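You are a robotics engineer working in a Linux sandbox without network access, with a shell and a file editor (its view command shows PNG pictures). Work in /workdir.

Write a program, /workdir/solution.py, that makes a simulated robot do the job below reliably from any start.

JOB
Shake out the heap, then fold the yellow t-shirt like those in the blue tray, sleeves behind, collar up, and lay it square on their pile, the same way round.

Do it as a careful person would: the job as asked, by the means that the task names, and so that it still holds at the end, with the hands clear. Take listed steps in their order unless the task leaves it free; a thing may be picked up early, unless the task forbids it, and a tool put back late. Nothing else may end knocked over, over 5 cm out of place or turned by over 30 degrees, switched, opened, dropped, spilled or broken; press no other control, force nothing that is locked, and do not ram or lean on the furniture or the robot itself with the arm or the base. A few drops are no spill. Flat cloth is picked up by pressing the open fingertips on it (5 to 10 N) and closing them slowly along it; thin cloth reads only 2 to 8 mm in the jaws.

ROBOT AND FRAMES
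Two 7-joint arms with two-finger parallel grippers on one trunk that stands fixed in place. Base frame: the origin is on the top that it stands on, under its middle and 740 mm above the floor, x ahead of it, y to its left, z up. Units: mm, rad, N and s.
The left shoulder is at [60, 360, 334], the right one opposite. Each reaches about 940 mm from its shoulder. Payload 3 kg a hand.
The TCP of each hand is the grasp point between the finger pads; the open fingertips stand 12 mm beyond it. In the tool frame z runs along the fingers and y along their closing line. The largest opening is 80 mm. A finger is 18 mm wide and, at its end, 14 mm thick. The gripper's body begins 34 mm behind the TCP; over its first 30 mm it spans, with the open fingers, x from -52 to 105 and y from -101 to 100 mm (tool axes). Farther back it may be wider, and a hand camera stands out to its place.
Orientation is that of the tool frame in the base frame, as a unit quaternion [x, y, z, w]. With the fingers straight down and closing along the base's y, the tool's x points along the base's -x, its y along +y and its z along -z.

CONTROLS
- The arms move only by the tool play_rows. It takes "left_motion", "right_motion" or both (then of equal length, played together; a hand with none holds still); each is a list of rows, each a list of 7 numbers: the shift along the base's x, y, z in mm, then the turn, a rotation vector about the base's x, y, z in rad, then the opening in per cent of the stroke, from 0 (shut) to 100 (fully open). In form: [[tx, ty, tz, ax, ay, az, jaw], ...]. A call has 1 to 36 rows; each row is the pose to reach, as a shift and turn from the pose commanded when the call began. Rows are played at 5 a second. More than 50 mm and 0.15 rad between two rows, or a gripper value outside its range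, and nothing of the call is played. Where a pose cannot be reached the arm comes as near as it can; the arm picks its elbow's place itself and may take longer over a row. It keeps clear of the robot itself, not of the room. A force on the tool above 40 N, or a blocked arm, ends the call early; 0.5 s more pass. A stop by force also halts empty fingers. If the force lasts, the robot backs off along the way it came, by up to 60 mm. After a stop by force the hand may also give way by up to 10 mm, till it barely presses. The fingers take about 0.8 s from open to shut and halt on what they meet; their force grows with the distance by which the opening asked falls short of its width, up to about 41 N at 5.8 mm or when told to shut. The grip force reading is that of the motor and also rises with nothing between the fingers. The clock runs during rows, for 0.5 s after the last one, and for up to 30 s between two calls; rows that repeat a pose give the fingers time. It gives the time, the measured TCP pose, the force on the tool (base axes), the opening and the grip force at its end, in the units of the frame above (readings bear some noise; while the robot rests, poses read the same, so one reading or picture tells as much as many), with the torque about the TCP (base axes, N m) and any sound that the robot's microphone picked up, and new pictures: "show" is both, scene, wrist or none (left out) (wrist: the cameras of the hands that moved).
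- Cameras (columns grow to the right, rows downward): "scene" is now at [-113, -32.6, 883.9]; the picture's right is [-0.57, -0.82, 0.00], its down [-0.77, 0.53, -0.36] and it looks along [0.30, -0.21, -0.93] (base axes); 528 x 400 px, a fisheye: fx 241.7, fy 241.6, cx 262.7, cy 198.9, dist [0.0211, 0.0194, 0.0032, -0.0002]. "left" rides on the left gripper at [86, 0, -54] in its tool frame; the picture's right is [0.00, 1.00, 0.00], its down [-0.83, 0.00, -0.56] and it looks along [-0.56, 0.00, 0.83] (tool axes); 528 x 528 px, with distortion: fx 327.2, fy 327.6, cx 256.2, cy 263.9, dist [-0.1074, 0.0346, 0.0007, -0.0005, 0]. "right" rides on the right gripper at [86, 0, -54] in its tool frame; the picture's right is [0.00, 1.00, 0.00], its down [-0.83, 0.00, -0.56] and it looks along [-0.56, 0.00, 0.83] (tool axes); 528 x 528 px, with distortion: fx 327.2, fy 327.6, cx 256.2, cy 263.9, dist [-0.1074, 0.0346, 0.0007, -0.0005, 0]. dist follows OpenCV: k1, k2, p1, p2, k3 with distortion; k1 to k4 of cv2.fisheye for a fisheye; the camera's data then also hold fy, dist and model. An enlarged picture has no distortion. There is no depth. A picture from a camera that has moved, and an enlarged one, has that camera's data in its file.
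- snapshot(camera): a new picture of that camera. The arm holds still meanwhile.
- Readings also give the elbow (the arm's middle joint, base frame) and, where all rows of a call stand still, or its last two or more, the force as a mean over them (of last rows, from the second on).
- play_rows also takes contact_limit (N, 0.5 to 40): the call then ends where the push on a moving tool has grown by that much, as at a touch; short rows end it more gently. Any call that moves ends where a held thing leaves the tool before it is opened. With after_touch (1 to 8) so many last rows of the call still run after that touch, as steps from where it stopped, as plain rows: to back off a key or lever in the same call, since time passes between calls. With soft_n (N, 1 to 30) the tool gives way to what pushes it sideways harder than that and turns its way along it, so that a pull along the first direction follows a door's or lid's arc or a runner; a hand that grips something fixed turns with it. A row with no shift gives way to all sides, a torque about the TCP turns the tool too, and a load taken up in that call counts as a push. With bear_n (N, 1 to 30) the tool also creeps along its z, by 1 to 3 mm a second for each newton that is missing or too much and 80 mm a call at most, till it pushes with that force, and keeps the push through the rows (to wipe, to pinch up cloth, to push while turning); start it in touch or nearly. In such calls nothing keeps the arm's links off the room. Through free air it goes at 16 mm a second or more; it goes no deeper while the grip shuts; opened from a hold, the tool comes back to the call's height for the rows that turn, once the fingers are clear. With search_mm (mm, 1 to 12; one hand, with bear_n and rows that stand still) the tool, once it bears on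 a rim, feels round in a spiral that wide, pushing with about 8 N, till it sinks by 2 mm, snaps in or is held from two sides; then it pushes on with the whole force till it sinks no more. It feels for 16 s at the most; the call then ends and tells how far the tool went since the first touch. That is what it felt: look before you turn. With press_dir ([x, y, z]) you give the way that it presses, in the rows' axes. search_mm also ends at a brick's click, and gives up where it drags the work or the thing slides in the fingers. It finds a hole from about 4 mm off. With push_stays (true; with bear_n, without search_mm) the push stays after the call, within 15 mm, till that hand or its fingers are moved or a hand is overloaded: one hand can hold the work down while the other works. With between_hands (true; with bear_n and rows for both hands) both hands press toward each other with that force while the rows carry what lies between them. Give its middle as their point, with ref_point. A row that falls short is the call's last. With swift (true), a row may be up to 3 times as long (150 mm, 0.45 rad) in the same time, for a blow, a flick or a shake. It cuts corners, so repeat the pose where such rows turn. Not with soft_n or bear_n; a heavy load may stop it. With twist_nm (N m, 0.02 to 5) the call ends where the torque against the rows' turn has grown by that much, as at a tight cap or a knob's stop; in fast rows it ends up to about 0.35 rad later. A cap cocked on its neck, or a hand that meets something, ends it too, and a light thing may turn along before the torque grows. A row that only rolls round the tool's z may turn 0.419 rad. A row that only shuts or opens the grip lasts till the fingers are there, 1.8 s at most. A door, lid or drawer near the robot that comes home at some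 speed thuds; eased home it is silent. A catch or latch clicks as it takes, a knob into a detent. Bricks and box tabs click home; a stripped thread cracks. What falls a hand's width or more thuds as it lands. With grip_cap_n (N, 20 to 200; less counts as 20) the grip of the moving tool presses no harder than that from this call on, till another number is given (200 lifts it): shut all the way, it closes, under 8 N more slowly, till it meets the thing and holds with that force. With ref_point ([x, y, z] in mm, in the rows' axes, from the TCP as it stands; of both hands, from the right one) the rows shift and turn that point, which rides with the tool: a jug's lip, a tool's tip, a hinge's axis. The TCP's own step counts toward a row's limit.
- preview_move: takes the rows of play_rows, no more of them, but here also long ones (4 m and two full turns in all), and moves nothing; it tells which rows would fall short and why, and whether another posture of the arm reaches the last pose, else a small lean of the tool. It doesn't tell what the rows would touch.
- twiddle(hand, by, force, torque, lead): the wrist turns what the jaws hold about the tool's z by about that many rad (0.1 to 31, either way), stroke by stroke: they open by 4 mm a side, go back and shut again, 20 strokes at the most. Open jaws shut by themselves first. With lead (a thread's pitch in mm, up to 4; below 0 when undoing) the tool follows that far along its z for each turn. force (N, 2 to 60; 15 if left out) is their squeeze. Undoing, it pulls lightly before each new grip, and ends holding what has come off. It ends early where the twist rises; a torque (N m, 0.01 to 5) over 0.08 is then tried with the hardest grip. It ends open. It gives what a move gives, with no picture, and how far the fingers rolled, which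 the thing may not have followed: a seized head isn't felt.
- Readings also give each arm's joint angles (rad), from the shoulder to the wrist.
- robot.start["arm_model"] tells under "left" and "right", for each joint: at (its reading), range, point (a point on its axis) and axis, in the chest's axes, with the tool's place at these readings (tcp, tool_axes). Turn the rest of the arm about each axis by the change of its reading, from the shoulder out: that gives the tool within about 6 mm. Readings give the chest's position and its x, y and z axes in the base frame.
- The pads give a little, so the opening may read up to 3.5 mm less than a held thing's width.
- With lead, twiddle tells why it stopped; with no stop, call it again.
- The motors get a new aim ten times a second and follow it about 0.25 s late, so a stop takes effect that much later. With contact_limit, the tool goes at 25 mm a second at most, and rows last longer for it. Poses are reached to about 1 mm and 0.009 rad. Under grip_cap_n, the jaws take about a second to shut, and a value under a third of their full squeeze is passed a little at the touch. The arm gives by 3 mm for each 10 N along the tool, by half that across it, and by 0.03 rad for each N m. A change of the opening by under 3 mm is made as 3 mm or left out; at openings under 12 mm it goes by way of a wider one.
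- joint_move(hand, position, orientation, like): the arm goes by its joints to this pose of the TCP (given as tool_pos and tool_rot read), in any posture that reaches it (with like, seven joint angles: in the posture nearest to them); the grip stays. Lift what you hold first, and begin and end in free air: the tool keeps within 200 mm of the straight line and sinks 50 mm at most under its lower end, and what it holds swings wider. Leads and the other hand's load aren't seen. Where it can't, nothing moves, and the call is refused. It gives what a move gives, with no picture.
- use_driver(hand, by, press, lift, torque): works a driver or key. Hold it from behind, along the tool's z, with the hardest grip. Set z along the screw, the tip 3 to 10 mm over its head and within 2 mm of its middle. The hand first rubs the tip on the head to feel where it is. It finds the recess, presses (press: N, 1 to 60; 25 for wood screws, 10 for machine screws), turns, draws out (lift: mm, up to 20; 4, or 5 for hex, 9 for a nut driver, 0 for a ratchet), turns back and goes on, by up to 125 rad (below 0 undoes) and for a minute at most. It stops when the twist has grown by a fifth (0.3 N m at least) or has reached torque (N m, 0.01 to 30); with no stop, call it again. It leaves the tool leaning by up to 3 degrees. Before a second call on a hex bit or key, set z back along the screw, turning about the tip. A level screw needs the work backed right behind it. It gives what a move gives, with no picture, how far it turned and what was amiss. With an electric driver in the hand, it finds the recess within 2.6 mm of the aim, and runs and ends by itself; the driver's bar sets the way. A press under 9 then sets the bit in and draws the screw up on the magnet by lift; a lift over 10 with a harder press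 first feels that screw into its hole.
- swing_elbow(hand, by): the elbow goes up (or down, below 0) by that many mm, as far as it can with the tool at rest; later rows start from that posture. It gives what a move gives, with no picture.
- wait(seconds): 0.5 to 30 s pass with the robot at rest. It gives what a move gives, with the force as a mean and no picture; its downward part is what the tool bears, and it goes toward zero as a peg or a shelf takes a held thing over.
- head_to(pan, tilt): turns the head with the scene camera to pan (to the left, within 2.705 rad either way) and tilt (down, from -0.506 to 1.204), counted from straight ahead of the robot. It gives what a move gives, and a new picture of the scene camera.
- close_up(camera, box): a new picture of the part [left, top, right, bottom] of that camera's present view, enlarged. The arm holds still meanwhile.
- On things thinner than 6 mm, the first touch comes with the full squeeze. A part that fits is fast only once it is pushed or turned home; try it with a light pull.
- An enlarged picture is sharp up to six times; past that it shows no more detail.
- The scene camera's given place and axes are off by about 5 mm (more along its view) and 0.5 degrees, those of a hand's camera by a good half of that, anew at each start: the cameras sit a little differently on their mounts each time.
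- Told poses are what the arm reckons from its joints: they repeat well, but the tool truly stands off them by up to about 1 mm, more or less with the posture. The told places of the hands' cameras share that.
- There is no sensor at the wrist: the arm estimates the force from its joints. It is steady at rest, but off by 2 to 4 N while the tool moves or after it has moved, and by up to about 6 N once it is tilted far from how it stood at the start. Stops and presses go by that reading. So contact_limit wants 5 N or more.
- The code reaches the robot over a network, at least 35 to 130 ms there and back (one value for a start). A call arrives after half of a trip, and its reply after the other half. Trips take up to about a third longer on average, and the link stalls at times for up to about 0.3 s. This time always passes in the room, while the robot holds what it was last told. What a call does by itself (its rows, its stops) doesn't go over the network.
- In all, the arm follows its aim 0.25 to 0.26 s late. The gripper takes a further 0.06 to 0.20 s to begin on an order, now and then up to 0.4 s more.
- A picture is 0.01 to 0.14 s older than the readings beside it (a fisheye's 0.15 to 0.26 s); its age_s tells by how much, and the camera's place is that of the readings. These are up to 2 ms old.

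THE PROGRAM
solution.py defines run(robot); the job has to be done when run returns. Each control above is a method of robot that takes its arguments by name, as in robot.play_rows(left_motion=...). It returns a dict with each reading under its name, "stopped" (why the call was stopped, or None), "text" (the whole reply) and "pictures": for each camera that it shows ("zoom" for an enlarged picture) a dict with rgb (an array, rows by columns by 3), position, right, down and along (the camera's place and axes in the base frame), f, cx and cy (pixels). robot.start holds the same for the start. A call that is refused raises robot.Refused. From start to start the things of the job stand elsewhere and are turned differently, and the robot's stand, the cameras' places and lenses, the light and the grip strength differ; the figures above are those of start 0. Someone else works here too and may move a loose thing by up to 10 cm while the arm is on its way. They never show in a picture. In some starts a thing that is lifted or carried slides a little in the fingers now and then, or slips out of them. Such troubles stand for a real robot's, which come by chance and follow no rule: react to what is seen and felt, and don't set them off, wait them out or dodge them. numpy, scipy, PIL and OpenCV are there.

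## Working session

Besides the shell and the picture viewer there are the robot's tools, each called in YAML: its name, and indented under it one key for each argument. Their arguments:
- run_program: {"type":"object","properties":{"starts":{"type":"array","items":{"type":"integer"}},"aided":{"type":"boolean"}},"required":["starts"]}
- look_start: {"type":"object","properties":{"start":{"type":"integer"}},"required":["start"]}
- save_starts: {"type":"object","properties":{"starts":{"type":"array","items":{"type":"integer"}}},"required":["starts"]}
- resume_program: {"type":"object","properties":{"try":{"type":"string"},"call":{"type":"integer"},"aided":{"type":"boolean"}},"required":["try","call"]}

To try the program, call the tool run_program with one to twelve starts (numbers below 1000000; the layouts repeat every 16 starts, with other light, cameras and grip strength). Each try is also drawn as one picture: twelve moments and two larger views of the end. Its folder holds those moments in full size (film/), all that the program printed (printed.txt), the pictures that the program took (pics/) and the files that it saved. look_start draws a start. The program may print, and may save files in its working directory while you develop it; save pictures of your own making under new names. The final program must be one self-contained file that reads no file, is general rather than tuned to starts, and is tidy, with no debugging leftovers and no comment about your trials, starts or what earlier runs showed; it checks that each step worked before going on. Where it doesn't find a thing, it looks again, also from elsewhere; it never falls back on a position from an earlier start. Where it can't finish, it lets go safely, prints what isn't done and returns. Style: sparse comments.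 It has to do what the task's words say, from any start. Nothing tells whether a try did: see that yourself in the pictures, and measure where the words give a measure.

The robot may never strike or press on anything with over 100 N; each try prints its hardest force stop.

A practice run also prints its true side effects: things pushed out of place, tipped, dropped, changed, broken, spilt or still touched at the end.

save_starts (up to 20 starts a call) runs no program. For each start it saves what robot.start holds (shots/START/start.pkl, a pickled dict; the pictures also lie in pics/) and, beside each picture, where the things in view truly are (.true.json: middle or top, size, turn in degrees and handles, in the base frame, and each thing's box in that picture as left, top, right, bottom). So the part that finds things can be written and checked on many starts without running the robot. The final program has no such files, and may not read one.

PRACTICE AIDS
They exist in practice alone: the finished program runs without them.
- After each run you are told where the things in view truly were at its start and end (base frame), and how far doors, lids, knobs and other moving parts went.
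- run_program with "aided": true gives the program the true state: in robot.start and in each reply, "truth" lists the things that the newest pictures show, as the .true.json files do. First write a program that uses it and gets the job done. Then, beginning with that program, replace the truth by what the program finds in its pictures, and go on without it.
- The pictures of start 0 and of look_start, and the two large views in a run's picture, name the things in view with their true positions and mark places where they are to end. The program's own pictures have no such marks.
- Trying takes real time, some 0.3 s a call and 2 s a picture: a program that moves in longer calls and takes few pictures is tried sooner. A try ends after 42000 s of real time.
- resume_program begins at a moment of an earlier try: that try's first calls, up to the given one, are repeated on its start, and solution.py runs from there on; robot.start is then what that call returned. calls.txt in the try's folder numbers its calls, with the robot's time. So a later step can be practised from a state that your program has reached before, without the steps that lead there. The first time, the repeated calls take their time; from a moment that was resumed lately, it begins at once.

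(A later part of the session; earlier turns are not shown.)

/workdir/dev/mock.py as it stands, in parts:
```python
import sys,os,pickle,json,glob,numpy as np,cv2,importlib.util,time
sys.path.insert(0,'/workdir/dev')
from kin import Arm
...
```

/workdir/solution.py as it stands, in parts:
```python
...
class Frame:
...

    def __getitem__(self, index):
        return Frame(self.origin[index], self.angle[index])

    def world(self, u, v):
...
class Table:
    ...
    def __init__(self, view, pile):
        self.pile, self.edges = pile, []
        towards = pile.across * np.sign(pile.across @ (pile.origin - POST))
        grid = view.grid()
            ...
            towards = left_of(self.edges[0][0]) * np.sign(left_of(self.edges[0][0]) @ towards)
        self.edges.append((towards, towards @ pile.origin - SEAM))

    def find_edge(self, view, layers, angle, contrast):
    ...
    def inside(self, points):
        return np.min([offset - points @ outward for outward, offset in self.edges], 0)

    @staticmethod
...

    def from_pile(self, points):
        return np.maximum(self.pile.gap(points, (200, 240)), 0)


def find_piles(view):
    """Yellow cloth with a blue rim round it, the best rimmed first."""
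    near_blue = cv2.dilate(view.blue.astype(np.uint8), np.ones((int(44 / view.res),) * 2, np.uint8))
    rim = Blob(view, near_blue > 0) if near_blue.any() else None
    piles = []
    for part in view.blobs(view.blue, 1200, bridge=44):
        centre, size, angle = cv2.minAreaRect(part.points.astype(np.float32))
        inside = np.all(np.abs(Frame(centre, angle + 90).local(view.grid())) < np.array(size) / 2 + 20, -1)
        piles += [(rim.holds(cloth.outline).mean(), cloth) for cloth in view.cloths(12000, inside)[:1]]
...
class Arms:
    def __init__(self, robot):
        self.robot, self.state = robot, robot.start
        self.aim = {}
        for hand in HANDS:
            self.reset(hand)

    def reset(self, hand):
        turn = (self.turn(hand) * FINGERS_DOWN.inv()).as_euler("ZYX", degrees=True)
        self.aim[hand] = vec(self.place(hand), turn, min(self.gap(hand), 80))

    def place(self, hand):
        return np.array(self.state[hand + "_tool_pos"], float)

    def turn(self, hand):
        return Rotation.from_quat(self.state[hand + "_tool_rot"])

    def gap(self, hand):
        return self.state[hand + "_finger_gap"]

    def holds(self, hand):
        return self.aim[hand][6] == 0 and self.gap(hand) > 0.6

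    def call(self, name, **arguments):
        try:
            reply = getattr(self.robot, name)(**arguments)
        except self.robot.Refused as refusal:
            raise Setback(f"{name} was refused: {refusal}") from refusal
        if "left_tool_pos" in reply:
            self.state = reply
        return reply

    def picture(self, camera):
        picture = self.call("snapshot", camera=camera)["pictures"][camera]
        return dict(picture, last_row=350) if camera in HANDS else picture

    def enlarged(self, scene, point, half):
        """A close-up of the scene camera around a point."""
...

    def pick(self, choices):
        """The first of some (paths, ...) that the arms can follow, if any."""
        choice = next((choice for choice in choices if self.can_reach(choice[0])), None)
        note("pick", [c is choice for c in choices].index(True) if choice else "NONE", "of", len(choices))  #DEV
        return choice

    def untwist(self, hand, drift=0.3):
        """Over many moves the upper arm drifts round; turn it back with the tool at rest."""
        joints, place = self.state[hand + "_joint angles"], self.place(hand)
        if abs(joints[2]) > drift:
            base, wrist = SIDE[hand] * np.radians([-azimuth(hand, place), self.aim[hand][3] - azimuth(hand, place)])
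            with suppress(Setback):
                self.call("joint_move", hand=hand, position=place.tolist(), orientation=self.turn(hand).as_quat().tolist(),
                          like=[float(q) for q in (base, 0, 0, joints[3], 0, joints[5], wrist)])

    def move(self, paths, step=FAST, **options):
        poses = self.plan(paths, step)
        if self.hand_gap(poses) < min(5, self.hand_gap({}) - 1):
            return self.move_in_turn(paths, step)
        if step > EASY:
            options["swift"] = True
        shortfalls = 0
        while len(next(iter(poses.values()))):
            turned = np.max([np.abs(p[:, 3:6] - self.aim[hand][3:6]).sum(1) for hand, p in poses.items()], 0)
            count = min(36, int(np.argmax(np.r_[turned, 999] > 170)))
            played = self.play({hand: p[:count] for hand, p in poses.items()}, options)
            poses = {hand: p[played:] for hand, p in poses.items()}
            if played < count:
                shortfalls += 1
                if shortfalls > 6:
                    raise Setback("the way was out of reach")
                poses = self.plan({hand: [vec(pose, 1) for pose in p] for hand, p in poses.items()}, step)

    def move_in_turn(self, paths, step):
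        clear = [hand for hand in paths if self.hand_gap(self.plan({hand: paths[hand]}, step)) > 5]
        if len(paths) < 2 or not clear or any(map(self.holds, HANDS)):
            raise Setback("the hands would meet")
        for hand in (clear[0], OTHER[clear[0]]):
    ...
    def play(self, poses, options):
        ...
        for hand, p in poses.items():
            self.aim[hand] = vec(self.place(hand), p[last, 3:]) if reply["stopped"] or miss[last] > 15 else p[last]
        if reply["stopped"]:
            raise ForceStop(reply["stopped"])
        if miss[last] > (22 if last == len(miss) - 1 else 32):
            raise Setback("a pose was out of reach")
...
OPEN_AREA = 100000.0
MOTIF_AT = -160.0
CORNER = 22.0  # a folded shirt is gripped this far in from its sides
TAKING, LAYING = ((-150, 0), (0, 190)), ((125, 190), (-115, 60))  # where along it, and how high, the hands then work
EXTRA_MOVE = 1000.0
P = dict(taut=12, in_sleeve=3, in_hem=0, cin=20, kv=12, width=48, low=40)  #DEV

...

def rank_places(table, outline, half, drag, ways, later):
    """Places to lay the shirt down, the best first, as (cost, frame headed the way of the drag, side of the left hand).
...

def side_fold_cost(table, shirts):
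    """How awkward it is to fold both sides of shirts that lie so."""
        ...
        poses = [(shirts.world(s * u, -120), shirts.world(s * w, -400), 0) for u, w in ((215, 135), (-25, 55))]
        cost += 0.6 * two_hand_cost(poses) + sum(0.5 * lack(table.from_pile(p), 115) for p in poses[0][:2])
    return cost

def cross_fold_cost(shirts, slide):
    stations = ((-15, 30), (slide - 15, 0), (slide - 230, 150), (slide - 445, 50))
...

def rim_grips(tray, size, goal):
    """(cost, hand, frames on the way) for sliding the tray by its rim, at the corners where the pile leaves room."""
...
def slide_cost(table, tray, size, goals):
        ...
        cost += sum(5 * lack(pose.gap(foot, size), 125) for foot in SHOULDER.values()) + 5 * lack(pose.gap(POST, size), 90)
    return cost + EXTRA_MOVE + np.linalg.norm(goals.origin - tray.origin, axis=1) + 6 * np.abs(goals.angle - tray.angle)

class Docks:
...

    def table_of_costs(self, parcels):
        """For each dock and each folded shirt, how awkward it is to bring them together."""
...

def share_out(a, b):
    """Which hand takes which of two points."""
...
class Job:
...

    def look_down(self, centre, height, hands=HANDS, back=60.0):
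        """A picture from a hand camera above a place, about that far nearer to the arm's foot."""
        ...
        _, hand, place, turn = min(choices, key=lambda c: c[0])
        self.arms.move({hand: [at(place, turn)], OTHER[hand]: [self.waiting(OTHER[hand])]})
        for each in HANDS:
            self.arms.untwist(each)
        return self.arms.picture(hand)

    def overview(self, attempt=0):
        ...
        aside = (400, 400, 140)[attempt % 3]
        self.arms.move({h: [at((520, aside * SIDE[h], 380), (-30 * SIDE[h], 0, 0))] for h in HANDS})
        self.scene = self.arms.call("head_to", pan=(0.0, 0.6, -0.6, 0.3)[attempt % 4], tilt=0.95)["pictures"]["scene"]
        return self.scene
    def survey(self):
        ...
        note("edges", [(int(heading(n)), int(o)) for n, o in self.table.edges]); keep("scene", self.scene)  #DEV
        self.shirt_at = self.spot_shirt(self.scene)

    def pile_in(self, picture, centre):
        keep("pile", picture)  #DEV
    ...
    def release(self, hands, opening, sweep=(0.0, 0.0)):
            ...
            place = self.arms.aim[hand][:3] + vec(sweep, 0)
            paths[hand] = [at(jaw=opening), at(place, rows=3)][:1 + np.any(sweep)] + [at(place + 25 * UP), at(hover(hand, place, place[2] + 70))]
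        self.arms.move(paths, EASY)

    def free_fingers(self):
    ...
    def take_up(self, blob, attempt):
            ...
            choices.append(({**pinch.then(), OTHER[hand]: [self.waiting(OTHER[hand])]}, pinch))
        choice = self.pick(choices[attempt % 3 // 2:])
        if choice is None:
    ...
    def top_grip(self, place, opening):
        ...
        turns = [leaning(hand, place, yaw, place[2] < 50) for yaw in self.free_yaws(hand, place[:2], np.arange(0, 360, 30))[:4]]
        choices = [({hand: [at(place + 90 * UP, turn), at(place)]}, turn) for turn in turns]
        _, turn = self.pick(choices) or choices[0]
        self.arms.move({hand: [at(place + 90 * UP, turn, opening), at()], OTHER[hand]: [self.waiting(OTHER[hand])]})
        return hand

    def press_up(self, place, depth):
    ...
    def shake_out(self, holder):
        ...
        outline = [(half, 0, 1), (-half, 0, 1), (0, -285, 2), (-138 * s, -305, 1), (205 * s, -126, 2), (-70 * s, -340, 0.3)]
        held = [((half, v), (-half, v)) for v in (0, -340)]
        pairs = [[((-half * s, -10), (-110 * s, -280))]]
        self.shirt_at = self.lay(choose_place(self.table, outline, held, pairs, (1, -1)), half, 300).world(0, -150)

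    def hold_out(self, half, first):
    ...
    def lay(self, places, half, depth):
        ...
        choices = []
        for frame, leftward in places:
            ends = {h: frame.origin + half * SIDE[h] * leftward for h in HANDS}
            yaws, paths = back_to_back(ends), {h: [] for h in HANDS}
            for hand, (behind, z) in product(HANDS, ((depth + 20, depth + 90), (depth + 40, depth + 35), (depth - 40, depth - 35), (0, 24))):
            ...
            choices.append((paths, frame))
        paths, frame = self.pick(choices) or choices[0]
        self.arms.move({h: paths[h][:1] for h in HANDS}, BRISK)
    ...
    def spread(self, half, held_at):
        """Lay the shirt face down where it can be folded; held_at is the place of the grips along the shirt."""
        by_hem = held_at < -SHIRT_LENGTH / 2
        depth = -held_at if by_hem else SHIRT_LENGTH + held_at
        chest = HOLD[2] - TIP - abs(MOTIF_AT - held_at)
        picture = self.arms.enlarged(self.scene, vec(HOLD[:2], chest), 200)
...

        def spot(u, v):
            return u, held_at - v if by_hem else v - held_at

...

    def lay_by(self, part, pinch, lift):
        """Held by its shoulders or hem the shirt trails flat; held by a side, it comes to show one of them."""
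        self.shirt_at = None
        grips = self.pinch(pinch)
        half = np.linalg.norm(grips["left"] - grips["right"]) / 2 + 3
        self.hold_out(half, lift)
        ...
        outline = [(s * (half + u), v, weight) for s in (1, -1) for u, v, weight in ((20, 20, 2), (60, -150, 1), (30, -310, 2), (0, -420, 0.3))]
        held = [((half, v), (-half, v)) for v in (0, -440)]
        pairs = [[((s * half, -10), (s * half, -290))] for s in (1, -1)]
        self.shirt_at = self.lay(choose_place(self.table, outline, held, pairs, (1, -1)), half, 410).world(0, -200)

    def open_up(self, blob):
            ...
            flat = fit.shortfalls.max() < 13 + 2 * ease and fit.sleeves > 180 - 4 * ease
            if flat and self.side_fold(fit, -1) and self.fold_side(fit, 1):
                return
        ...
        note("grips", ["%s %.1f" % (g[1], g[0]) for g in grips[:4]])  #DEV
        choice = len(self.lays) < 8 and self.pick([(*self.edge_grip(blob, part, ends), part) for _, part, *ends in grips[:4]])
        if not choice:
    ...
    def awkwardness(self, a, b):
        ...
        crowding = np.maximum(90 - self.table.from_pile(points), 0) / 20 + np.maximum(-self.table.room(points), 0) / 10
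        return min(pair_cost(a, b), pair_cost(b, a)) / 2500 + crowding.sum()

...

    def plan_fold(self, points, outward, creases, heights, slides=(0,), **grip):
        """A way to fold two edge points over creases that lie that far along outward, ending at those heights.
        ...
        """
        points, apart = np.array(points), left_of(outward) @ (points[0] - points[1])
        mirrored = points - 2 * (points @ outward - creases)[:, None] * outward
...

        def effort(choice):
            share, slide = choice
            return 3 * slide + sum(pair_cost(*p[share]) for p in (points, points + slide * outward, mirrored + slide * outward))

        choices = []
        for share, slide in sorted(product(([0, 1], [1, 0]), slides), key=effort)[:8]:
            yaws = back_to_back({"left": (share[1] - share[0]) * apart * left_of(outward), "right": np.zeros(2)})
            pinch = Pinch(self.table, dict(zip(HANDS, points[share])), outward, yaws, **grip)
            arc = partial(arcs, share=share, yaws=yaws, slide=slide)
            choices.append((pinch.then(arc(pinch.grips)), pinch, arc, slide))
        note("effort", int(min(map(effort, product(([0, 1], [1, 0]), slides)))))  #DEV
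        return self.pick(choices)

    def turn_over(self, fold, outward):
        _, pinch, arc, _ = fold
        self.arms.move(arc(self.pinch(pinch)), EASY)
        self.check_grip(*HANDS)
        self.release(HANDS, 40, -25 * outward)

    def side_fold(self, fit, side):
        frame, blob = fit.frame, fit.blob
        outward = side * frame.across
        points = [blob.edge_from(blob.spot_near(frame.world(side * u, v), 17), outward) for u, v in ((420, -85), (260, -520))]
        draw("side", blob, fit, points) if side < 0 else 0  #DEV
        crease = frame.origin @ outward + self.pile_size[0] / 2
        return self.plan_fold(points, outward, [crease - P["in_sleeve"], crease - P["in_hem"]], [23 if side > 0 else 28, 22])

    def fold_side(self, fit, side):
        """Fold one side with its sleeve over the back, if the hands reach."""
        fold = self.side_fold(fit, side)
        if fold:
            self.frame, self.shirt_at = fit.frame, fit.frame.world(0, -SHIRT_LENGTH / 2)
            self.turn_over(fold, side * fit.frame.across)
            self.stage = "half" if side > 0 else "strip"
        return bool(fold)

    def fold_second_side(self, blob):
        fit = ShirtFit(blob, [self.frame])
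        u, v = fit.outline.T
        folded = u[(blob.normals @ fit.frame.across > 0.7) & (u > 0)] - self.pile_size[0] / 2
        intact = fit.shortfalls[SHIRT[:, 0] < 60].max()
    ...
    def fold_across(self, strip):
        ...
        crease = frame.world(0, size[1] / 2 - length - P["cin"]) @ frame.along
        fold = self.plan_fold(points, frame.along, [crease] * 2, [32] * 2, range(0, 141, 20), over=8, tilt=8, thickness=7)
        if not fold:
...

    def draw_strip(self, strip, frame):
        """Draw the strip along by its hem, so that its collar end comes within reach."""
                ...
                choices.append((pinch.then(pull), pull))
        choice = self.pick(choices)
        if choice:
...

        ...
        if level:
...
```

```bash
cd /workdir; cat > /tmp/e.py <<'EOF'
import sys; sys.path.insert(0,'/workdir/dev')
from ed import *
# ---- seeing
sub(A,'''        self.pile, self.edges = pile, []
''','''        self.pile, self.edges, self.annex = pile, [], None
''')
sub(A,'''        self.edges.append((towards, towards @ pile.origin - SEAM))
''','''        self.seam = Frame(pile.origin - SEAM * towards, heading(towards))
''')
sub(A,'''        return np.min([offset - points @ outward for outward, offset in self.edges], 0)
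''','''        across, beyond = np.moveaxis(self.seam.local(points), -1, 0)
        inside = np.maximum(-beyond, np.minimum(self.annex[0] - np.abs(across), self.annex[1] - beyond)) if self.annex else -beyond
        return np.min([inside] + [offset - points @ outward for outward, offset in self.edges], 0)
''')
sub(A,'''    for part in view.blobs(view.blue, 1200, bridge=44):
        centre, size, angle = cv2.minAreaRect(part.points.astype(np.float32))
''','''    parts = view.blobs(view.blue, 600, bridge=44)
    for part in parts[:3]:
        points = np.vstack([other.points for other in parts if np.linalg.norm(other.centre - part.centre) < 320])
        centre, size, angle = cv2.minAreaRect(points.astype(np.float32))
''')
sub(A,'< np.array(size) / 2 + 20, -1)','< np.array(size) / 2 + 30, -1)')
sub(A,'''    def __getitem__(self, index):
        return Frame(self.origin[index], self.angle[index])
''','''    def __getitem__(self, index):
        return Frame(self.origin[index], np.asarray(self.angle)[index])
''')
# ---- moving
between(B,'    def pick(self, choices):','    def move(self,','''    def pick(self, choices):
        """The first of some (paths, ...) that the arms can follow, if any."""
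        choice = next((choice for choice in choices if self.can_reach(choice[0])), None)
        note("pick", [c is choice for c in choices].index(True) if choice else "NONE", "of", len(choices))  #DEV
        return choice

    def jump(self, hand, pose):
        """Go to a pose by the joints, ending with the elbow up; tells whether the arm could."""
        base, wrist = SIDE[hand] * np.radians([-azimuth(hand, pose), pose[3] - azimuth(hand, pose)])
        try:
            reply = self.call("joint_move", hand=hand, position=pose[:3].tolist(), orientation=rotation(pose[3:6]).as_quat().tolist(),
                              like=[float(q) for q in (base, 0.1, 0, 2.2, 0, 0.9, wrist)])
        except Setback:
            return False
        self.aim[hand] = vec(pose[:6], self.aim[hand][6])
        if reply["stopped"]:
            self.reset(hand)
        return not reply["stopped"]

    def untwist(self, drift=0.35):
        """Over many moves the upper arms drift round; turn them back."""
        for hand in HANDS:
            if abs(self.state[hand + "_joint angles"][2]) > drift and self.place(hand)[2] > 90:
                self.jump(hand, self.aim[hand])

    def travel(self, poses):
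        """Take empty hands through free air; arms that get stuck on the way go on by their joints."""
        try:
            self.move({hand: [pose] for hand, pose in poses.items()})
        except Setback:
            stuck = [hand for hand in sorted(poses, key=lambda h: -self.place(h)[2]) if not self.jump(hand, poses[hand])]
            note("JUMPED", stuck)  #DEV
            if not all(self.jump(hand, poses[hand]) for hand in stuck):
                raise
        self.untwist()

''')
sub(B,'''        self.aim = {}
        for hand in HANDS:
            self.reset(hand)

    def reset(self, hand):
        turn = (self.turn(hand) * FINGERS_DOWN.inv()).as_euler("ZYX", degrees=True)
        self.aim[hand] = vec(self.place(hand), turn, min(self.gap(hand), 80))
''','''        self.aim = {hand: vec(np.zeros(6), min(self.gap(hand), 80)) for hand in HANDS}
        for hand in HANDS:
            self.reset(hand)

    def reset(self, hand):
        """Aim at where the hand is, with the angles told in the way nearest to the last aim."""
        yaw, pitch, roll = (self.turn(hand) * FINGERS_DOWN.inv()).as_euler("ZYX", degrees=True)
        last = self.aim[hand][3:6]
        change = min((wrap(turn - last) for turn in ((yaw, pitch, roll), (yaw + 180, 180 - pitch, roll + 180))), key=np.linalg.norm)
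        self.aim[hand] = vec(self.place(hand), last + change, self.aim[hand][6])
''')
sub(B,'''            self.aim[hand] = vec(self.place(hand), p[last, 3:]) if reply["stopped"] or miss[last] > 15 else p[last]
''','''            self.aim[hand] = vec(self.place(hand), p[last, 3:]) if reply["stopped"] or miss[last] > 15 else p[last]
            if (rotation(p[last, 3:6]) * self.turn(hand).inv()).magnitude() > 0.04 and abs(abs(p[last, 4]) - 90) > 15:
                self.reset(hand)
''')
# ---- planning
sub(C,'TAKING, LAYING = ((-150, 0), (0, 190))','TAKING, LAYING = ((-150, 0), (-50, 190))')
sub(C,'EXTRA_MOVE = 1000.0','SLIDING, PARKING, CRAMPED = 1000.0, 4000.0, 60000.0  # costs of extra moves, and of a top that is too small')
sub(C,'cost + EXTRA_MOVE +','cost + SLIDING +')
sub(C,'cin=20, kv=12','cin=17, kv=8, xo=1, xw=42, xt=4')
between(C,'def rank_places(','def side_fold_cost(','''def unlike_best(frames, cost, count):
    """The indices of the cheapest frames, leaving out those very like a cheaper one."""
    cost, best = cost.copy(), []
    for _ in range(count):
        best.append(np.argmin(cost))
        offsets = np.c_[frames.origin - frames.origin[best[-1]], 150 * (frames.along - frames.along[best[-1]])]
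        cost[np.linalg.norm(offsets, axis=1) < 55] = np.inf
    return best


def rank_places(table, outline, half, drag, way, *later):
    """Places to lay the shirt down, the best first, as (cost, frame headed the way of the drag, side of the left hand).

    The outline, given in that frame with the left hand at +u, has to be on the free top. The drag goes away from
    the robot (way 1), towards it or either way. Later steps add their costs, each to the best places so far.
    """
    grids = np.meshgrid(np.arange(100.0, 720, 20), np.arange(-340.0, 341, 20), np.arange(-90.0, 91, 10), way or (1, -1))
    x, y, angle, way = (g.ravel() for g in grids)
    frames, sides = Frame(np.c_[x, y], angle + 90 - 90 * way), -way[:, None]
    cost = 0.002 * np.sum((frames.world(0, -200) - [420, 0])**2, 1) + 0.12 * angle**2
    for u, v, weight in outline:
        points = frames.world(u * sides, v)
        cost += weight * lack(table.room(points), 25) + 6 * min(weight, 1) * lack(table.inside(points), -15)
    for v, z in ((0, 0), (-drag, 200)):
        hands = [frames.world(u * sides, v) for u in (half, -half)]
        cost += pair_cost(*hands, z) + (z == 0) * sum(10 * lack(table.inside(place), 10) for place in hands)
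    for step, count in zip(later, (6000, 300)):
        keep = np.argsort(cost)[:count]
        frames, sides, cost = frames[keep], sides[keep], cost[keep] + step(frames[keep], sides[keep])
    note("place", [(int(cost[k]), *frames.origin[k].astype(int).tolist(), int(wrap(frames.angle[k]))) for k in unlike_best(frames, cost, 2)])  #DEV
    return [(cost[k], frames[k], sides[k, 0]) for k in unlike_best(frames, cost, 10)]


def next_grip_cost(table, *pairs):
    """For rank_places: the cost of next pinching these pairs of points."""
    def cost(frames, sides):
        points = [[frames.world(u * sides, v) for u, v in pair] for pair in pairs]
        return sum(two_hand_cost([(a, b, 0)]) + table.crowding(a) + table.crowding(b) for a, b in points)
    return cost


''')
sub(C,'sum(0.5 * lack(table.from_pile(p), 115) for p in poses[0][:2])','sum(map(table.crowding, poses[0][:2]))')
sub(A,'''    def from_pile(self, points):
        return np.maximum(self.pile.gap(points, (200, 240)), 0)
''','''    def from_pile(self, points):
        return np.maximum(self.pile.gap(points, (200, 240)), 0)

    def crowding(self, points):
        """Grows as a hand at these points comes near to the pile."""
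        return 0.6 * np.maximum(115 - self.from_pile(points), 0)**2
''')
between(C,'def cross_fold_cost(','def rim_grips(','''def cross_fold_cost(table, shirts, slide):
    """How awkward it is to fold strips across, after drawing them along that far."""
    stations = ((-15, 30), (slide - 15, 0), (slide - 230, 150), (slide - 445, 50))
    crowding = sum(table.crowding(shirts.world(u, v)) for u in (-70, 70) for v in (slide - 15, slide - 445))
    return 3 * slide + crowding + np.minimum(*(corner_cost(shirts, side, stations) for side in (1, -1)))


def parcel_from(shirts, slide):
    return Frame(shirts.world(0, slide - 340), shirts.angle + 180)


def folding_places(table, half, held_at, way, docks=None):
    """Places to lay the shirt, held that far along it, so that it can be folded and, given the docks, stacked."""
    by_hem = held_at < -SHIRT_LENGTH / 2
    depth = -held_at if by_hem else SHIRT_LENGTH + held_at
    outline = [(s * u, held_at - v if by_hem else v - held_at, weight) for s in (1, -1) for u, v, weight in
               ((60, 10, 3), (130, -40, 1), (250, -105, 1.5), (205, -188, 1), (170, -426, 3), (160, -300, 1), (0, -426, 1))]
    outline += [(s * 100, -depth - 35, 0.1) for s in (1, -1)]

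    def shirts(frames):
        return Frame(frames.world(0, held_at if by_hem else -held_at), frames.angle + 180 * by_hem)

    def folding(frames, _):
        return side_fold_cost(table, shirts(frames)) + np.min([cross_fold_cost(table, shirts(frames), slide) for slide in SLIDES[::2]], 0)

    def stacking(frames, _):
        folds = np.array([cross_fold_cost(table, shirts(frames), slide) for slide in SLIDES[::2]])
        return np.min(folds + [docks.stacking_cost(parcel_from(shirts(frames), slide)) for slide in SLIDES[::2]], 0) - folds.min(0)

    return rank_places(table, outline, half, depth + 37, way, *[folding, stacking][:1 + bool(docks)]), depth


''')
sub(C,'MOTIF_AT = -160.0\n','MOTIF_AT = -160.0\nSLIDES = (0, 30, 60, 90, 120)  # how far the strip may be drawn along before it is folded across\n')
between(C,'    def table_of_costs(self, parcels):','def share_out(','''    def costs_for(self, parcels):
        """For each dock and each folded shirt, how awkward it is to bring them together."""
        docks, side = self.frames[:, None, None], self.sides[:, None]
        gap = np.min([self.tray.towards(docks, share).gap(border(parcels), self.size).min(1) for share in (0.5, 0.8, 1)], 0)
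        hands = np.array([parcels.world(u, v) for u in (-70, 70) for v in (-130, -90)])
        taking = np.where(side > 0, *(corner_cost(parcels, s, TAKING) for s in (1, -1)))
        turn = wrap(parcels.angle + 90 + 90 * side) - wrap(self.frames.angle[:, None] + 90 + 90 * side)
        return (self.costs[:, None] + taking + 8 * np.abs(turn) + 1.5 * lack(docks.gap(hands, self.size).min(1), 100)
                + 8 * lack(gap, 30) * self.moved[:, None])

    def stacking_cost(self, parcels):
        """The cost of stacking folded shirts, from where they lie or by way of another place."""
        taking = np.minimum(*(corner_cost(parcels, side, TAKING) for side in (1, -1)))
        return np.minimum(self.costs_for(parcels).min(0), taking + self.costs.min() + 2 * PARKING)


def parking_places(table, docks, parcel):
    """Places at which the folded shirt could wait for the tray, with the whole cost of stacking it from there."""
    parks = lattice(parcel, np.arange(-90, 91, 15), 30)
    cost = PARKING + 2 * lack(table.room(border(parks)).min(0), 15) + lack(table.inside(parks.world(0, -150)), 15)
    cost += 15 * np.abs(parks.angle - parcel.angle) + sum(table.crowding(parks.world(u, -115)) for u in (-70, 70))
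    cost += np.min([corner_cost(parcel, s, TAKING) + corner_cost(parks, s, LAYING) for s in (1, -1)], 0)
    keep = np.argsort(cost + np.minimum(*(corner_cost(parks, s, TAKING) for s in (1, -1))))[:1000]
    parks, cost = parks[keep], cost[keep] + docks.costs_for(parks[keep]).min(0)
    return [(cost[k], parks[k]) for k in unlike_best(parks, cost, 4)]


def way_aside(table, tray, size):
    """Two stages by which the tray leaves the middle of the top: out to the far edge, and along it."""
    outward, offset = table.edges[0]
    edge = Frame(tray.origin + (offset - 95 - tray.origin @ outward) * outward, tray.angle)
    runs = np.arange(200.0, 700, 20)
    goals = Frame(edge.origin - runs[:, None] * table.seam.along, np.full(len(runs), tray.angle))
    return [edge, goals[np.argmin(slide_cost(table, edge, size, goals) - 40 * runs)]]


''')
# ---- job
between(C,'    def __init__(self, robot):\n        self.arms = Arms(robot)','    def look_down(','''    def __init__(self, robot):
        self.arms = Arms(robot)
        self.scene = self.table = self.pile = self.pile_size = self.eye = None
        self.tray = self.tray_size = self.home = None
        self.aside = []
        self.pile_top = 36.0
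        self.shirt_at = self.frame = self.porthole = None
        self.stage, self.lays, self.relays, self.misses, self.shifts, self.stackings = "loose", [], 0, 0, 0, 0

    # Looking

    def waiting(self, hand):
        return at((520, 400 * SIDE[hand], 380), (-30 * SIDE[hand], 0, 0))

    def stand_by(self):
        self.arms.travel({hand: self.waiting(hand) for hand in HANDS})

    def get_set(self, choices):
        """Bring the empty hands to the start of the first (paths, ...) that they can follow from there, if any."""
        arms = self.arms
        for afresh in (False, True):
            for choice in choices[:3] if afresh else choices:
                start = {hand: path[:1] for hand, path in choice[0].items()}
                if afresh:
                    self.stand_by()
                with suppress(Setback):
                    if arms.can_reach(start if afresh else choice[0]):
                        arms.move(start)
                        arms.untwist()
                        if arms.can_reach(choice[0]):
                            note("set", [c is choice for c in choices].index(True), "of", len(choices), afresh)  #DEV
                            return choice
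        note("set NONE of", len(choices))  #DEV
        return None

''')
sub(C,'''        self.arms.move({hand: [at(place, turn)], OTHER[hand]: [self.waiting(OTHER[hand])]})
        for each in HANDS:
            self.arms.untwist(each)
''','''        self.arms.travel({hand: at(place, turn), OTHER[hand]: self.waiting(OTHER[hand])})
''')
sub(C,'''        self.arms.move({h: [at((520, aside * SIDE[h], 380), (-30 * SIDE[h], 0, 0))] for h in HANDS})
''','''        self.arms.travel({h: at((520, aside * SIDE[h], 380), (-30 * SIDE[h], 0, 0)) for h in HANDS})
''')
sub(C,'''        self.shirt_at = self.spot_shirt(self.scene)

''','''        self.home, self.shirt_at = self.tray, self.spot_shirt(self.scene)
        if self.table.edges and min(folding_places(self.table, 135, -70, way)[0][0][0] for way in (1, -1)) > CRAMPED:
            self.table.annex = (self.tray_size[1] / 2 + 110, SEAM + self.tray_size[0] / 2 + 10)
            self.aside = way_aside(self.table, self.tray, self.tray_size)
            note("ASIDE", [f.origin.round() for f in self.aside])  #DEV

''')
sub(C,'choice = self.pick(choices[attempt % 3 // 2:])','choice = self.get_set(choices[attempt % 3 // 2:])')
sub(C,'''        choices = [({hand: [at(place + 90 * UP, turn), at(place)]}, turn) for turn in turns]
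        _, turn = self.pick(choices) or choices[0]
        self.arms.move({hand: [at(place + 90 * UP, turn, opening), at()], OTHER[hand]: [self.waiting(OTHER[hand])]})
        return hand
''','''        idle = {OTHER[hand]: [self.waiting(OTHER[hand])]}
        if not self.get_set([({hand: [at(place + 90 * UP, turn, opening), at(place)], **idle},) for turn in turns]):
            raise Setback("the shirt is out of reach")
        return hand
''')
sub(C,'''            paths[hand] = [at(jaw=opening), at(place, rows=3)][:1 + np.any(sweep)] + [at(place + 25 * UP), at(hover(hand, place, place[2] + 70))]
        self.arms.move(paths, EASY)
''','''            paths[hand] = [at(jaw=opening), at(place, rows=3)][:1 + np.any(sweep)] + [at(place + 25 * UP), at(place + 75 * UP)]
        self.arms.move(paths, EASY)
''')
sub(C,'''        held = [((half, v), (-half, v)) for v in (0, -340)]
        pairs = [[((-half * s, -10), (-110 * s, -280))]]
        self.shirt_at = self.lay(choose_place(self.table, outline, held, pairs, (1, -1)), half, 300).world(0, -150)
''','''        places = rank_places(self.table, outline, half, 340, None, next_grip_cost(self.table, ((-half * s, -10), (-110 * s, -280))))
        self.shirt_at = self.lay(places, half, 300).world(0, -150)
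''')
sub(C,'''        for frame, leftward in places:
            ends = {h: frame.origin + half * SIDE[h] * leftward for h in HANDS}
''','''        for _, frame, side in places:
            ends = {h: frame.world(half * side * SIDE[h], 0) for h in HANDS}
''')
sub(C,'paths, frame = self.pick(choices) or choices[0]','paths, frame = self.arms.pick(choices) or choices[0]')
between(C,'''        by_hem = held_at < -SHIRT_LENGTH / 2
        depth = -held_at if by_hem else SHIRT_LENGTH + held_at
        chest''','''        chest = HOLD''','')
between(C,'''
        def spot(u, v):''','    def lay_by(','''        places, depth = folding_places(self.table, half, held_at, -1 if facing else 1, self.docks())
        self.shirt_at = self.lay(places, half, depth).world(0, SHIRT_LENGTH / 2 - depth)

''')
sub(C,'''        held = [((half, v), (-half, v)) for v in (0, -440)]
        pairs = [[((s * half, -10), (s * half, -290))] for s in (1, -1)]
        self.shirt_at = self.lay(choose_place(self.table, outline, held, pairs, (1, -1)), half, 410).world(0, -200)
''','''        ends = next_grip_cost(self.table, *(((s * half, -10), (s * half, -290)) for s in (1, -1)))
        self.shirt_at = self.lay(rank_places(self.table, outline, half, 440, None, ends), half, 410).world(0, -200)
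''')
sub(C,'if flat and self.side_fold(fit, -1) and self.fold_side(fit, 1):','if flat and self.arms.pick(self.side_folds(fit, -1)) and self.fold_side(fit, 1):')
sub(C,'len(self.lays) < 8 and self.pick(','len(self.lays) < 8 and self.get_set(')
sub(C,'return min(pair_cost(a, b), pair_cost(b, a)) / 2500','return two_hand_cost([(a, b, 0)]) / 2500')
between(C,'    def plan_fold(','        points, apart =','''    def folds(self, points, outward, creases, heights, slides, **grip):
        """Ways to fold two edge points over creases that lie that far along outward, ending at those heights.

        The cloth may first be drawn outward by one of the slides, which come with their costs.
        """
''')
between(C,'        def effort(choice):','    def fold_second_side(','''        def effort(choice):
            share, slide = choice
            return slides[slide] + sum(pair_cost(*p[share]) for p in (points, mirrored + slide * outward))

        choices = []
        for share, slide in sorted(product(([0, 1], [1, 0]), slides), key=effort)[:6]:
            yaws = back_to_back({"left": (share[1] - share[0]) * apart * left_of(outward), "right": np.zeros(2)})
            pinch = Pinch(self.table, dict(zip(HANDS, points[share])), outward, yaws, **grip)
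            arc = partial(arcs, share=share, yaws=yaws, slide=slide)
            paths = pinch.then(arc(pinch.grips))
            away = {hand: [at(path[-1][:3] + vec(-25 * outward, z)) for z in (0, 75)] for hand, path in paths.items()}
            choices.append((joined(paths, away), pinch, arc, slide))
        note("effort", int(min(map(effort, product(([0, 1], [1, 0]), slides)))), "slide", choices[0][3])  #DEV
        return choices

    def turn_over(self, fold, outward, stage):
        _, pinch, arc, _ = fold
        grips = self.pinch(pinch)
        self.stage = stage
        self.arms.move(arc(grips), EASY)
        self.check_grip(*HANDS)
        self.release(HANDS, 40, -25 * outward)

    def side_folds(self, fit, side):
        frame, blob = fit.frame, fit.blob
        outward = side * frame.across
        points = [blob.edge_from(blob.spot_near(frame.world(side * u, v), 17), outward) for u, v in ((420, -85), (260, -520))]
        draw("side", blob, fit, points) if side < 0 else 0  #DEV
        crease = frame.origin @ outward + self.pile_size[0] / 2
        return self.folds(points, outward, [crease - P["in_sleeve"], crease - P["in_hem"]], [23 if side > 0 else 28, 22], {0: 0})

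    def fold_side(self, fit, side):
        """Fold one side with its sleeve over the back, if the hands reach."""
        fold = self.get_set(self.side_folds(fit, side))
        if fold:
            self.frame, self.shirt_at = fit.frame, fit.frame.world(0, -SHIRT_LENGTH / 2)
            self.turn_over(fold, side * fit.frame.across, "half" if side > 0 else "strip")
        return bool(fold)

''')
between(C,'        fold = self.plan_fold(points, frame.along','    def draw_strip(','''        shirt, docks = Frame(frame.world(0, size[1] / 2), frame.angle)[None], self.docks()
        slides = {s: (cross_fold_cost(self.table, shirt, s) + docks.stacking_cost(parcel_from(shirt, s)))[0] for s in SLIDES}
        fold = self.get_set(self.folds(points, frame.along, [crease] * 2, [32] * 2, slides, width=P["xw"], over=P["xo"], tilt=P["xt"], thickness=7))
        if not fold:
            return self.draw_strip(strip, frame)
        self.shifts = 0
        self.turn_over(fold, frame.along, "parcel")
        self.shirt_at = parcel_from(shirt[0], fold[-1]).origin
        return True

''')
sub(C,'''        choice = self.pick(choices)
        if choice:
            self.pinch(pinch)''','''        choice = self.get_set(choices)
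        if choice:
            self.pinch(pinch)''')
between(C,'        park, dock = plan_stacking(','        def way(grips, yaws, turn):','''        docks = self.docks()
        costs = docks.costs_for(parcel[None])[:, 0]
        moves = [(costs[~docks.moved].min() - SLIDING * self.shifts**2, "lay", self.tray)]
        moves += [(costs[k], "slide", docks.frames[k]) for k in unlike_best(docks.frames, costs + 1e9 * ~docks.moved, 3)]
        moves += [(cost, "park", park) for cost, park in parking_places(self.table, docks, parcel)]
        moves = sorted(moves, key=lambda move: move[0])
        note("plans", [(int(c), m, *f.origin.astype(int).tolist(), int(wrap(f.angle))) for c, m, f in moves[:4]])  #DEV
        for _, move, place in (m for m in moves if m[0] < moves[0][0] + 12000):
            on_pile = self.tray.carried(Frame(self.pile.world(0, -P["kv"]), self.pile.angle), place)
            goal, level = (place, 0) if move == "park" else (on_pile, self.pile_top + 5)
            choice = (self.arms.pick if move == "slide" else self.get_set)(self.carries(blob, parcel, size, goal, level))
            if not choice:
                continue
            note("move", move, place.origin.round(), round(wrap(place.angle)))  #DEV
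            self.shifts += 1
            if move == "slide":
                self.slide_tray(place)
            else:
                self.carry(choice, goal, level)
                self.shirt_at = goal.origin
            return True
        raise Setback("the folded shirt cannot be brought to the pile")

    def docks(self):
        return Docks(self.table, self.tray, self.tray_size)

    def carries(self, blob, parcel, size, goal, level):
        """Ways to lift the folded shirt by the corners of its fold and to lay it down, collar end first, at that height."""
        depth = size[1] - P["width"] + 3
        high = self.pile_top + depth + 50

''')
sub(C,'''            marks = [(parcel, 0.12 * depth, 0.4 * depth), (parcel, 0.5 * depth, depth + 20)]
            for share in np.linspace(0, 1, 2 + int(abs(turn) / 20)):
                marks.append((Frame(parcel.towards(end, share).origin, parcel.angle + share * turn), (0.5 + 0.5 * share) * depth + 15 * share, high))
''','''            marks = [(parcel, 0.08 * depth, 0.4 * depth), (parcel, 0.25 * depth, depth + 20)]
            for share in np.linspace(0, 1, 2 + int(abs(turn) / 20)):
                behind = 0.25 * depth + share * (0.75 * depth + 15)
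                marks.append((Frame(parcel.towards(end, share).origin, parcel.angle + share * turn), behind, high))
''')
between(C,'''                choices.append((pinch.then(way(pinch.grips, yaws, after - before))''','''        for part, step in ((slice(2), 35.0)''','''                carry = partial(way, yaws=yaws, turn=after - before)
                choices.append((pinch.then(carry(pinch.grips)), pinch, carry))
        return choices

    def carry(self, choice, goal, level):
        arms, (_, pinch, way) = self.arms, choice
        paths = way(self.pinch(pinch))
''')
sub(C,'''        ends = {h: paths[h][-1][:3] - vec((P["width"] / 2 - 2) * goal.along, 0) for h in HANDS}
''','''        if level:
            self.stage, self.stackings = "stacked", self.stackings + 1
        ends = {h: paths[h][-1][:3] - vec((P["width"] / 2 - 2) * goal.along, 0) for h in HANDS}
''')
sub(C,'''        choice = self.pick(choices)
        if choice is None:
            raise Setback("the tray's rim is out of reach")''','''        choice = self.get_set(choices)
        if choice is None:
            raise Setback("the tray's rim is out of reach")''')
sub(C,'''        arms.move({h: path[:2] for h, path in paths.items()})
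''','''        arms.move({hand: paths[hand][1:2]}, BRISK)
''')
between(C,'    def return_tray(self):','    # The whole job','''    def tray_at(self, goal, slack):
        return np.linalg.norm(self.tray.origin - goal.origin) < slack and abs(wrap(self.tray.angle - goal.angle)) < slack / 3

    def bring_tray(self, goal):
        """Slide the tray to a place, and see that it stands there."""
        for attempt in range(6):
            self.follow_tray()
            note("tray off", goal.local(self.tray.origin).round(), round(wrap(self.tray.angle - goal.angle), 1), _S["pile"])  #DEV
            if self.tray_at(goal, 14 + 4 * min(attempt + 2 * self.misses, 5)):
                return
            self.slide_tray(goal)
        raise Setback("the tray could not be slid to its place")

    def make_room(self):
        """Have the tray stand where it leaves room for the open shirt; tells whether it had to be moved."""
        goal = self.aside[-1] if self.aside else self.home
        if self.tray_at(goal, 40):
            return False
        if self.aside and self.tray_at(self.home, 40):
            self.slide_tray(self.aside[0])
        self.bring_tray(goal)
        return True

    def lies_square(self):
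        """Whether the pile has grown by a shirt that lies within its edges, the same way round."""
        blob = self.follow_tray()
        height = self.motif_height(blob) if blob.shows_motif else self.pile_top
        note("final height", height, truth_final()); draw("final", blob, marks=[self.pile.world(u * 94, v * 114) for u in (1, -1) for v in (1, -1)])  #DEV
        if height is None and self.misses < 2:
            raise Setback("the pile could not be measured")
        if height is not None and not 8 < height - self.pile_top < 60:
            return False
        outline = self.pile.local(blob.lifted(blob.outline, self.pile_top + 25))
        beyond = np.array([-outline.min(0), outline.max(0)]) - self.pile_size / 2
        off = self.pile.local(blob.lifted(blob.porthole(), self.pile_top + 35)) - self.porthole
        skew = wrap(blob.motif_heading() - self.pile.angle)
        note("FINAL beyond", beyond.round().tolist(), "off", off.round(), "skew", round(skew), "hull", blob.hull() and blob.hull().area, self.hull_area)  #DEV
        return np.all(np.abs(beyond) < 21) and np.all(np.abs(beyond.sum(0)) < 23) and np.all(np.abs(off) < 22) and abs(skew) < 11

    def check_stack(self):
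        if not self.tray_at(self.home, 14):
            self.bring_tray(self.home)
        square = self.lies_square()
        self.shirt_at = self.spot_shirt(self.overview())
        peek(self, "final", point=vec(self.pile.origin, 40), half=170); note("square", square); square or final_hook(self)  #DEV
        if self.shirt_at is not None:
            self.stage, self.lays = "loose", ["fold"]
        else:
            self.stage = "done" if square else "askew"

    def take_off(self):
        """Take a shirt that lies askew off the pile, to begin again."""
        self.make_room()
        self.shake_out(self.press_up(vec(self.pile.origin, self.pile_top + 70), 62))

''')
between(C,'''        for step in (lambda h: at(arms.place(h) + 4 * UP''','''        self.shirt_at = None

    def advance''','''        for step in (lambda h: at(arms.place(h) + 4 * UP, jaw=50), lambda h: at(vec(arms.place(h)[:2], max(arms.place(h)[2], 120)))):
            for hand in HANDS:
                with suppress(Setback):
                    arms.move({hand: [step(hand)]}, EASY)
        with suppress(Setback):
            self.stand_by()
''')
between(C,'''        if self.home and self.stage != "parcel":''',None,'''        if self.stage == "stacked":
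            return self.check_stack()
        if self.stage == "askew":
            return self.take_off()
        if self.stage != "parcel":
            self.make_room()
        elif (pile := self.follow_tray()).shows_motif:
            self.note_pile(pile)
        blob = self.see_shirt(*{"parcel": (450, 12), "strip": (620, 6)}.get(self.stage, ()))
        step = {"half": self.fold_second_side, "strip": self.fold_across, "parcel": self.stack}.get(self.stage)
        if step and not (self.misses < 3 and step(blob)):
            note("REJECTED", self.stage); rejected_hook(self)  #DEV
            self.stage, self.lays, step = "loose", ["fold"], None
        if not step and not self.make_room():
            self.open_up(blob)

    def give_up(self):
        problem = "does not lie square" if self.stage in ("askew", "stacked") else "is not folded"
        print(f"Not done: the shirt {problem} on the pile.")
        try:
            if self.home and not self.tray_at(self.home, 14):
                self.bring_tray(self.home)
        except Setback as why:
            print("Not done: the tray is not back in its place;", why)
        self.let_go()


def run(robot):
    job = Job(robot)
    for _ in range(50):
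        try:
            job.advance()
            job.misses = 0
        except Setback as why:
            print("Trying again:", why)
            note("SETBACK", why); setback_hook(job)  #DEV
            job.misses += 1
            job.let_go()
        if job.stage == "done":
            return
        if job.misses > 7 or job.stage == "askew" and job.stackings > 3:
            break
    job.give_up()
''')
EOF
python3 /tmp/e.py && dev/build.sh && grep -n "self\.pick\|choose_place\|EXTRA_MOVE\|plan_fold\|untwist(" solution.py; python3 -m pyflakes solution.py 2>/dev/null | head; cat dev/mock.py | head -80
```

```text
1816 solution.py
655:    def untwist(self, drift=0.35):
670:        self.untwist()
951:                        arms.untwist()
import sys,os,pickle,json,glob,numpy as np,cv2,importlib.util,time
sys.path.insert(0,'/workdir/dev')
from kin import Arm
from scipy.spatial.transform import Rotation as Rot
st=int(sys.argv[1]); L=st%16; face=int(sys.argv[2]) if len(sys.argv)>2 else 1
d=f'/tmp/mock/m_start{st}'; os.system(f'rm -rf {d}'); os.makedirs(d); os.chdir(d)
sp=importlib.util.spec_from_file_location('S','/workdir/solution.py'); S=importlib.util.module_from_spec(sp); sp.loader.exec_module(S)
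LAY={0:(550,160,47,271,30,500),1:(479,-511,-43,397,-196,550),2:(747,453,47,454,375,480),3:(410,-444,-44,345,-93,534),4:(406,-439,-46,334,-119,542),5:(815,385,47,490,325,490),6:(820,360,47,515,283,490),7:(489,753,91,322,470,710),8:(420,-425,-41,330,-91,534),9:(815,415,47,519,374,490),10:(509,543,93,364,270,710),11:(392,-452,-44,345,-105,534),12:(354,-483,-43,362,-110,534),13:(525,535,89,348,249,726),14:(421,648,93,377,376,720),15:(531,117,42,189,78,475)}[L]
F=S.Frame(LAY[:2],LAY[2]+90)
def rect(F,w,l,z): return np.array([S.vec(F.world(u*w/2,v*l/2),z) for u,v in((1,1),(1,-1),(-1,-1),(-1,1))])
TPL=np.vstack([S.HALF_SHIRT,S.HALF_SHIRT[-2:0:-1]*[-1,1]]); ROC=np.array([(0,-102),(15,-130),(30,-202),(-30,-202),(-15,-130)],float)
Y,N=(200,160,50),(60,65,100)
def lift(P,z=3): return np.c_[P,np.full(len(P),z)]
def fold(polys,p,n):
    out=[]
    for P in polys:
        Q=S.resample(P,4)[0]; s=(Q-p)@n
        if (s<0).sum()>2: out.append(Q-np.maximum(s,0)[:,None]*n*1.0 if 0 else Q[s<=0])
        if (s>0).sum()>2: out.append((Q-2*s[:,None]*n)[s>0])
    return out
class R:
    class Refused(Exception): pass
    def __init__(s):
        s.s0=pickle.load(open(f'/workdir/shots/{L}/start.pkl','rb')); s.arm={h:Arm(h) for h in S.HANDS}
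        s.p={h:np.array(s.s0[h+'_tool_pos']) for h in S.HANDS}; s.R={h:Rot.from_quat(s.s0[h+'_tool_rot']) for h in S.HANDS}; s.j=dict(left=100,right=100)
        for h in S.HANDS: s.arm[h].q=np.array(s.s0[h+'_joint angles'])
        s.t=0; s.pan=0; s.state='heap'; s.polys=[]; s.motif=None; s.held={}; s.L=385; s.start=s.read(); s.worst={}
    def read(s,**k):
        r=dict(stopped=None,text='',clock=s.t,pictures={},**k)
        for h in S.HANDS: r.update({h+'_elbow':s.arm[h].fk(s.arm[h].q)[2][3].tolist(),h+'_tool_pos':s.p[h].tolist(),h+'_tool_rot':s.R[h].as_quat().tolist(),h+'_finger_gap':max(s.j[h]*.8,3.),h+'_ft_force':[0,0,0],h+'_joint angles':s.arm[h].q.tolist()})
        return r
    def joint_move(s,hand,like,**k): s.arm[hand].q=np.array(like); s.arm[hand].move(s.p[hand],s.R[hand].as_matrix(),False); s.arm[hand].move(s.p[hand],s.R[hand].as_matrix(),False); s.t+=2; return s.read()
    def preview_move(s,**k): r=s.read(); r['text']='every row is in reach'; return r
    def play_rows(s,swift=False,bear_n=0,press_dir=0,**k):
        M={h:np.array(k[h+'_motion']) for h in S.HANDS if h+'_motion' in k}; n=len(next(iter(M.values()))); assert 1<=n<=36
        p0,R0=dict(s.p),dict(s.R); lim=3 if swift else 1; prev=dict(s.p)
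        for i in range(n):
            for h,m in M.items():
                assert len(m)==n
                p=p0[h]+m[i,:3]; Rr=Rot.from_rotvec(m[i,3:6])*R0[h]
                assert np.linalg.norm(p-s.p[h])<=50*lim and (Rr*s.R[h].inv()).magnitude()<=.15*lim,(h,i,p-s.p[h],(Rr*s.R[h].inv()).magnitude())
                e,mg=s.arm[h].move(p,Rr.as_matrix(),False)
                if e>3 or mg<0.05: s.worst[(S._S['calls']+1,h)]=(p.round().tolist(),round(e),round(mg,2),s.arm[h].q.round(1).tolist())
                s.p[h],s.R[h]=p,Rr; el=(s.arm[h].fk(s.arm[h].q)[2][3][:2]-S.SHOULDER[h])*[1,S.SIDE[h]]; w=(el[1]-el[0])/2**.5
                if w>85: s.worst[(S._S['calls']+1,h,'elbow')]=(p.round().tolist(),round(w))
            closed=[h for h,m in M.items() if m[i,6]==0 and s.j[h]>0]; opened=[h for h,m in M.items() if m[i,6]>0 and s.j[h]==0]
            for h,m in M.items(): s.j[h]=m[i,6]
            if closed: s.close(closed)
            if opened: s.open(opened)
            elif len(s.held)==2 and s.p['left'][2]>150: s.high=(s.p['left']+s.p['right'])[:2]/2
        s.t+=0.6+0.22*n; return s.read()
    def close(s,hs):
        for h in hs: s.held[h]=s.p[h].copy()
        if s.state=='heap': s.state='hang'
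        elif s.state=='hang': s.state='diag'; s.last=hs[0]
        elif s.state=='laid': s.state='side'
        elif s.state=='sidelaid': s.state='shoulders'
    def open(s,hs):
        l,r=s.p['left'][:2],s.p['right'][:2]; mid=(l+r)/2
        if s.state=='diag' and len(hs)==1: s.state='hang'; s.L=475
        elif s.state in('diag','shoulders','side'):
            c=S.left_of(S.unit(l-r)); c=c*np.sign(c@(mid-s.high))
            if s.state=='diag':
                A,B=np.array([-150,-405.]),np.array([235,-115.]); e=S.unit(B-A); nrm=-S.left_of(e); w=S.unit(s.p[s.last][:2]-mid)
                T=lambda P:mid+((P-(A+B)/2)@e)[:,None]*w+((P-(A+B)/2)@nrm)[:,None]*c
                s.polys=[T(P) for P in fold([TPL],A+10*nrm,nrm)]; s.motif=T(ROC); s.state='laid'
            elif s.state=='side':
                w=S.unit(l-r)*face; f=S.Frame(mid-150*c+255*w,S.heading(w)); s.polys=[f.world(np.clip(TPL[:,:1],-190,190),np.minimum(TPL[:,1:],-60))]; s.motif=None; s.state='sidelaid'
            else:
                f=S.Frame(mid-398*c,S.heading(-c)); s.folds=0; s.polys=[f.world(TPL[:,:1],TPL[:,1:])]; s.motif=None; s.state='flat'; s.f=f
        elif s.state=='flat' and len(hs)==2:
            a,b=s.held['left'][:2],l; s.folds+=1; n=S.unit(a-b)
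            if s.folds<3: n=s.f.across*np.sign(s.f.across@n); s.polys=fold(s.polys,s.f.origin+90*n,n)
            else: g=S.Frame((l+r)/2+70*s.f.along,s.f.angle+180); s.polys=[rect(g,184,215,0)[:,:2]]; s.motif=g.world(ROC[:,:1],ROC[:,1:]+110)
        elif s.state=='flat': s.polys=[]
        for h in hs: s.held.pop(h,None)
    def render(s,c,shape):
        im=np.full((*shape,3),(120,110,110),np.uint8); far=S.direction(LAY[2]+90) if LAY[2]<0 else -S.direction(LAY[2]+90)
        T=S.Frame(far*(LAY[5]-400),S.heading(far)); Pf=lambda P:F.world(P[:,:1],P[:,1:]+114)
        items=[(rect(T,2000,800,0),(200,160,120)),(rect(F,230,290,8),(90,165,195)),(rect(F,189,229,10),Y),(rect(F,189,229,46),Y),(lift(Pf(ROC),46),N),(lift(Pf([0,-145]+8*S.direction(np.arange(0,360,40.))),46),(230,230,220))]
```

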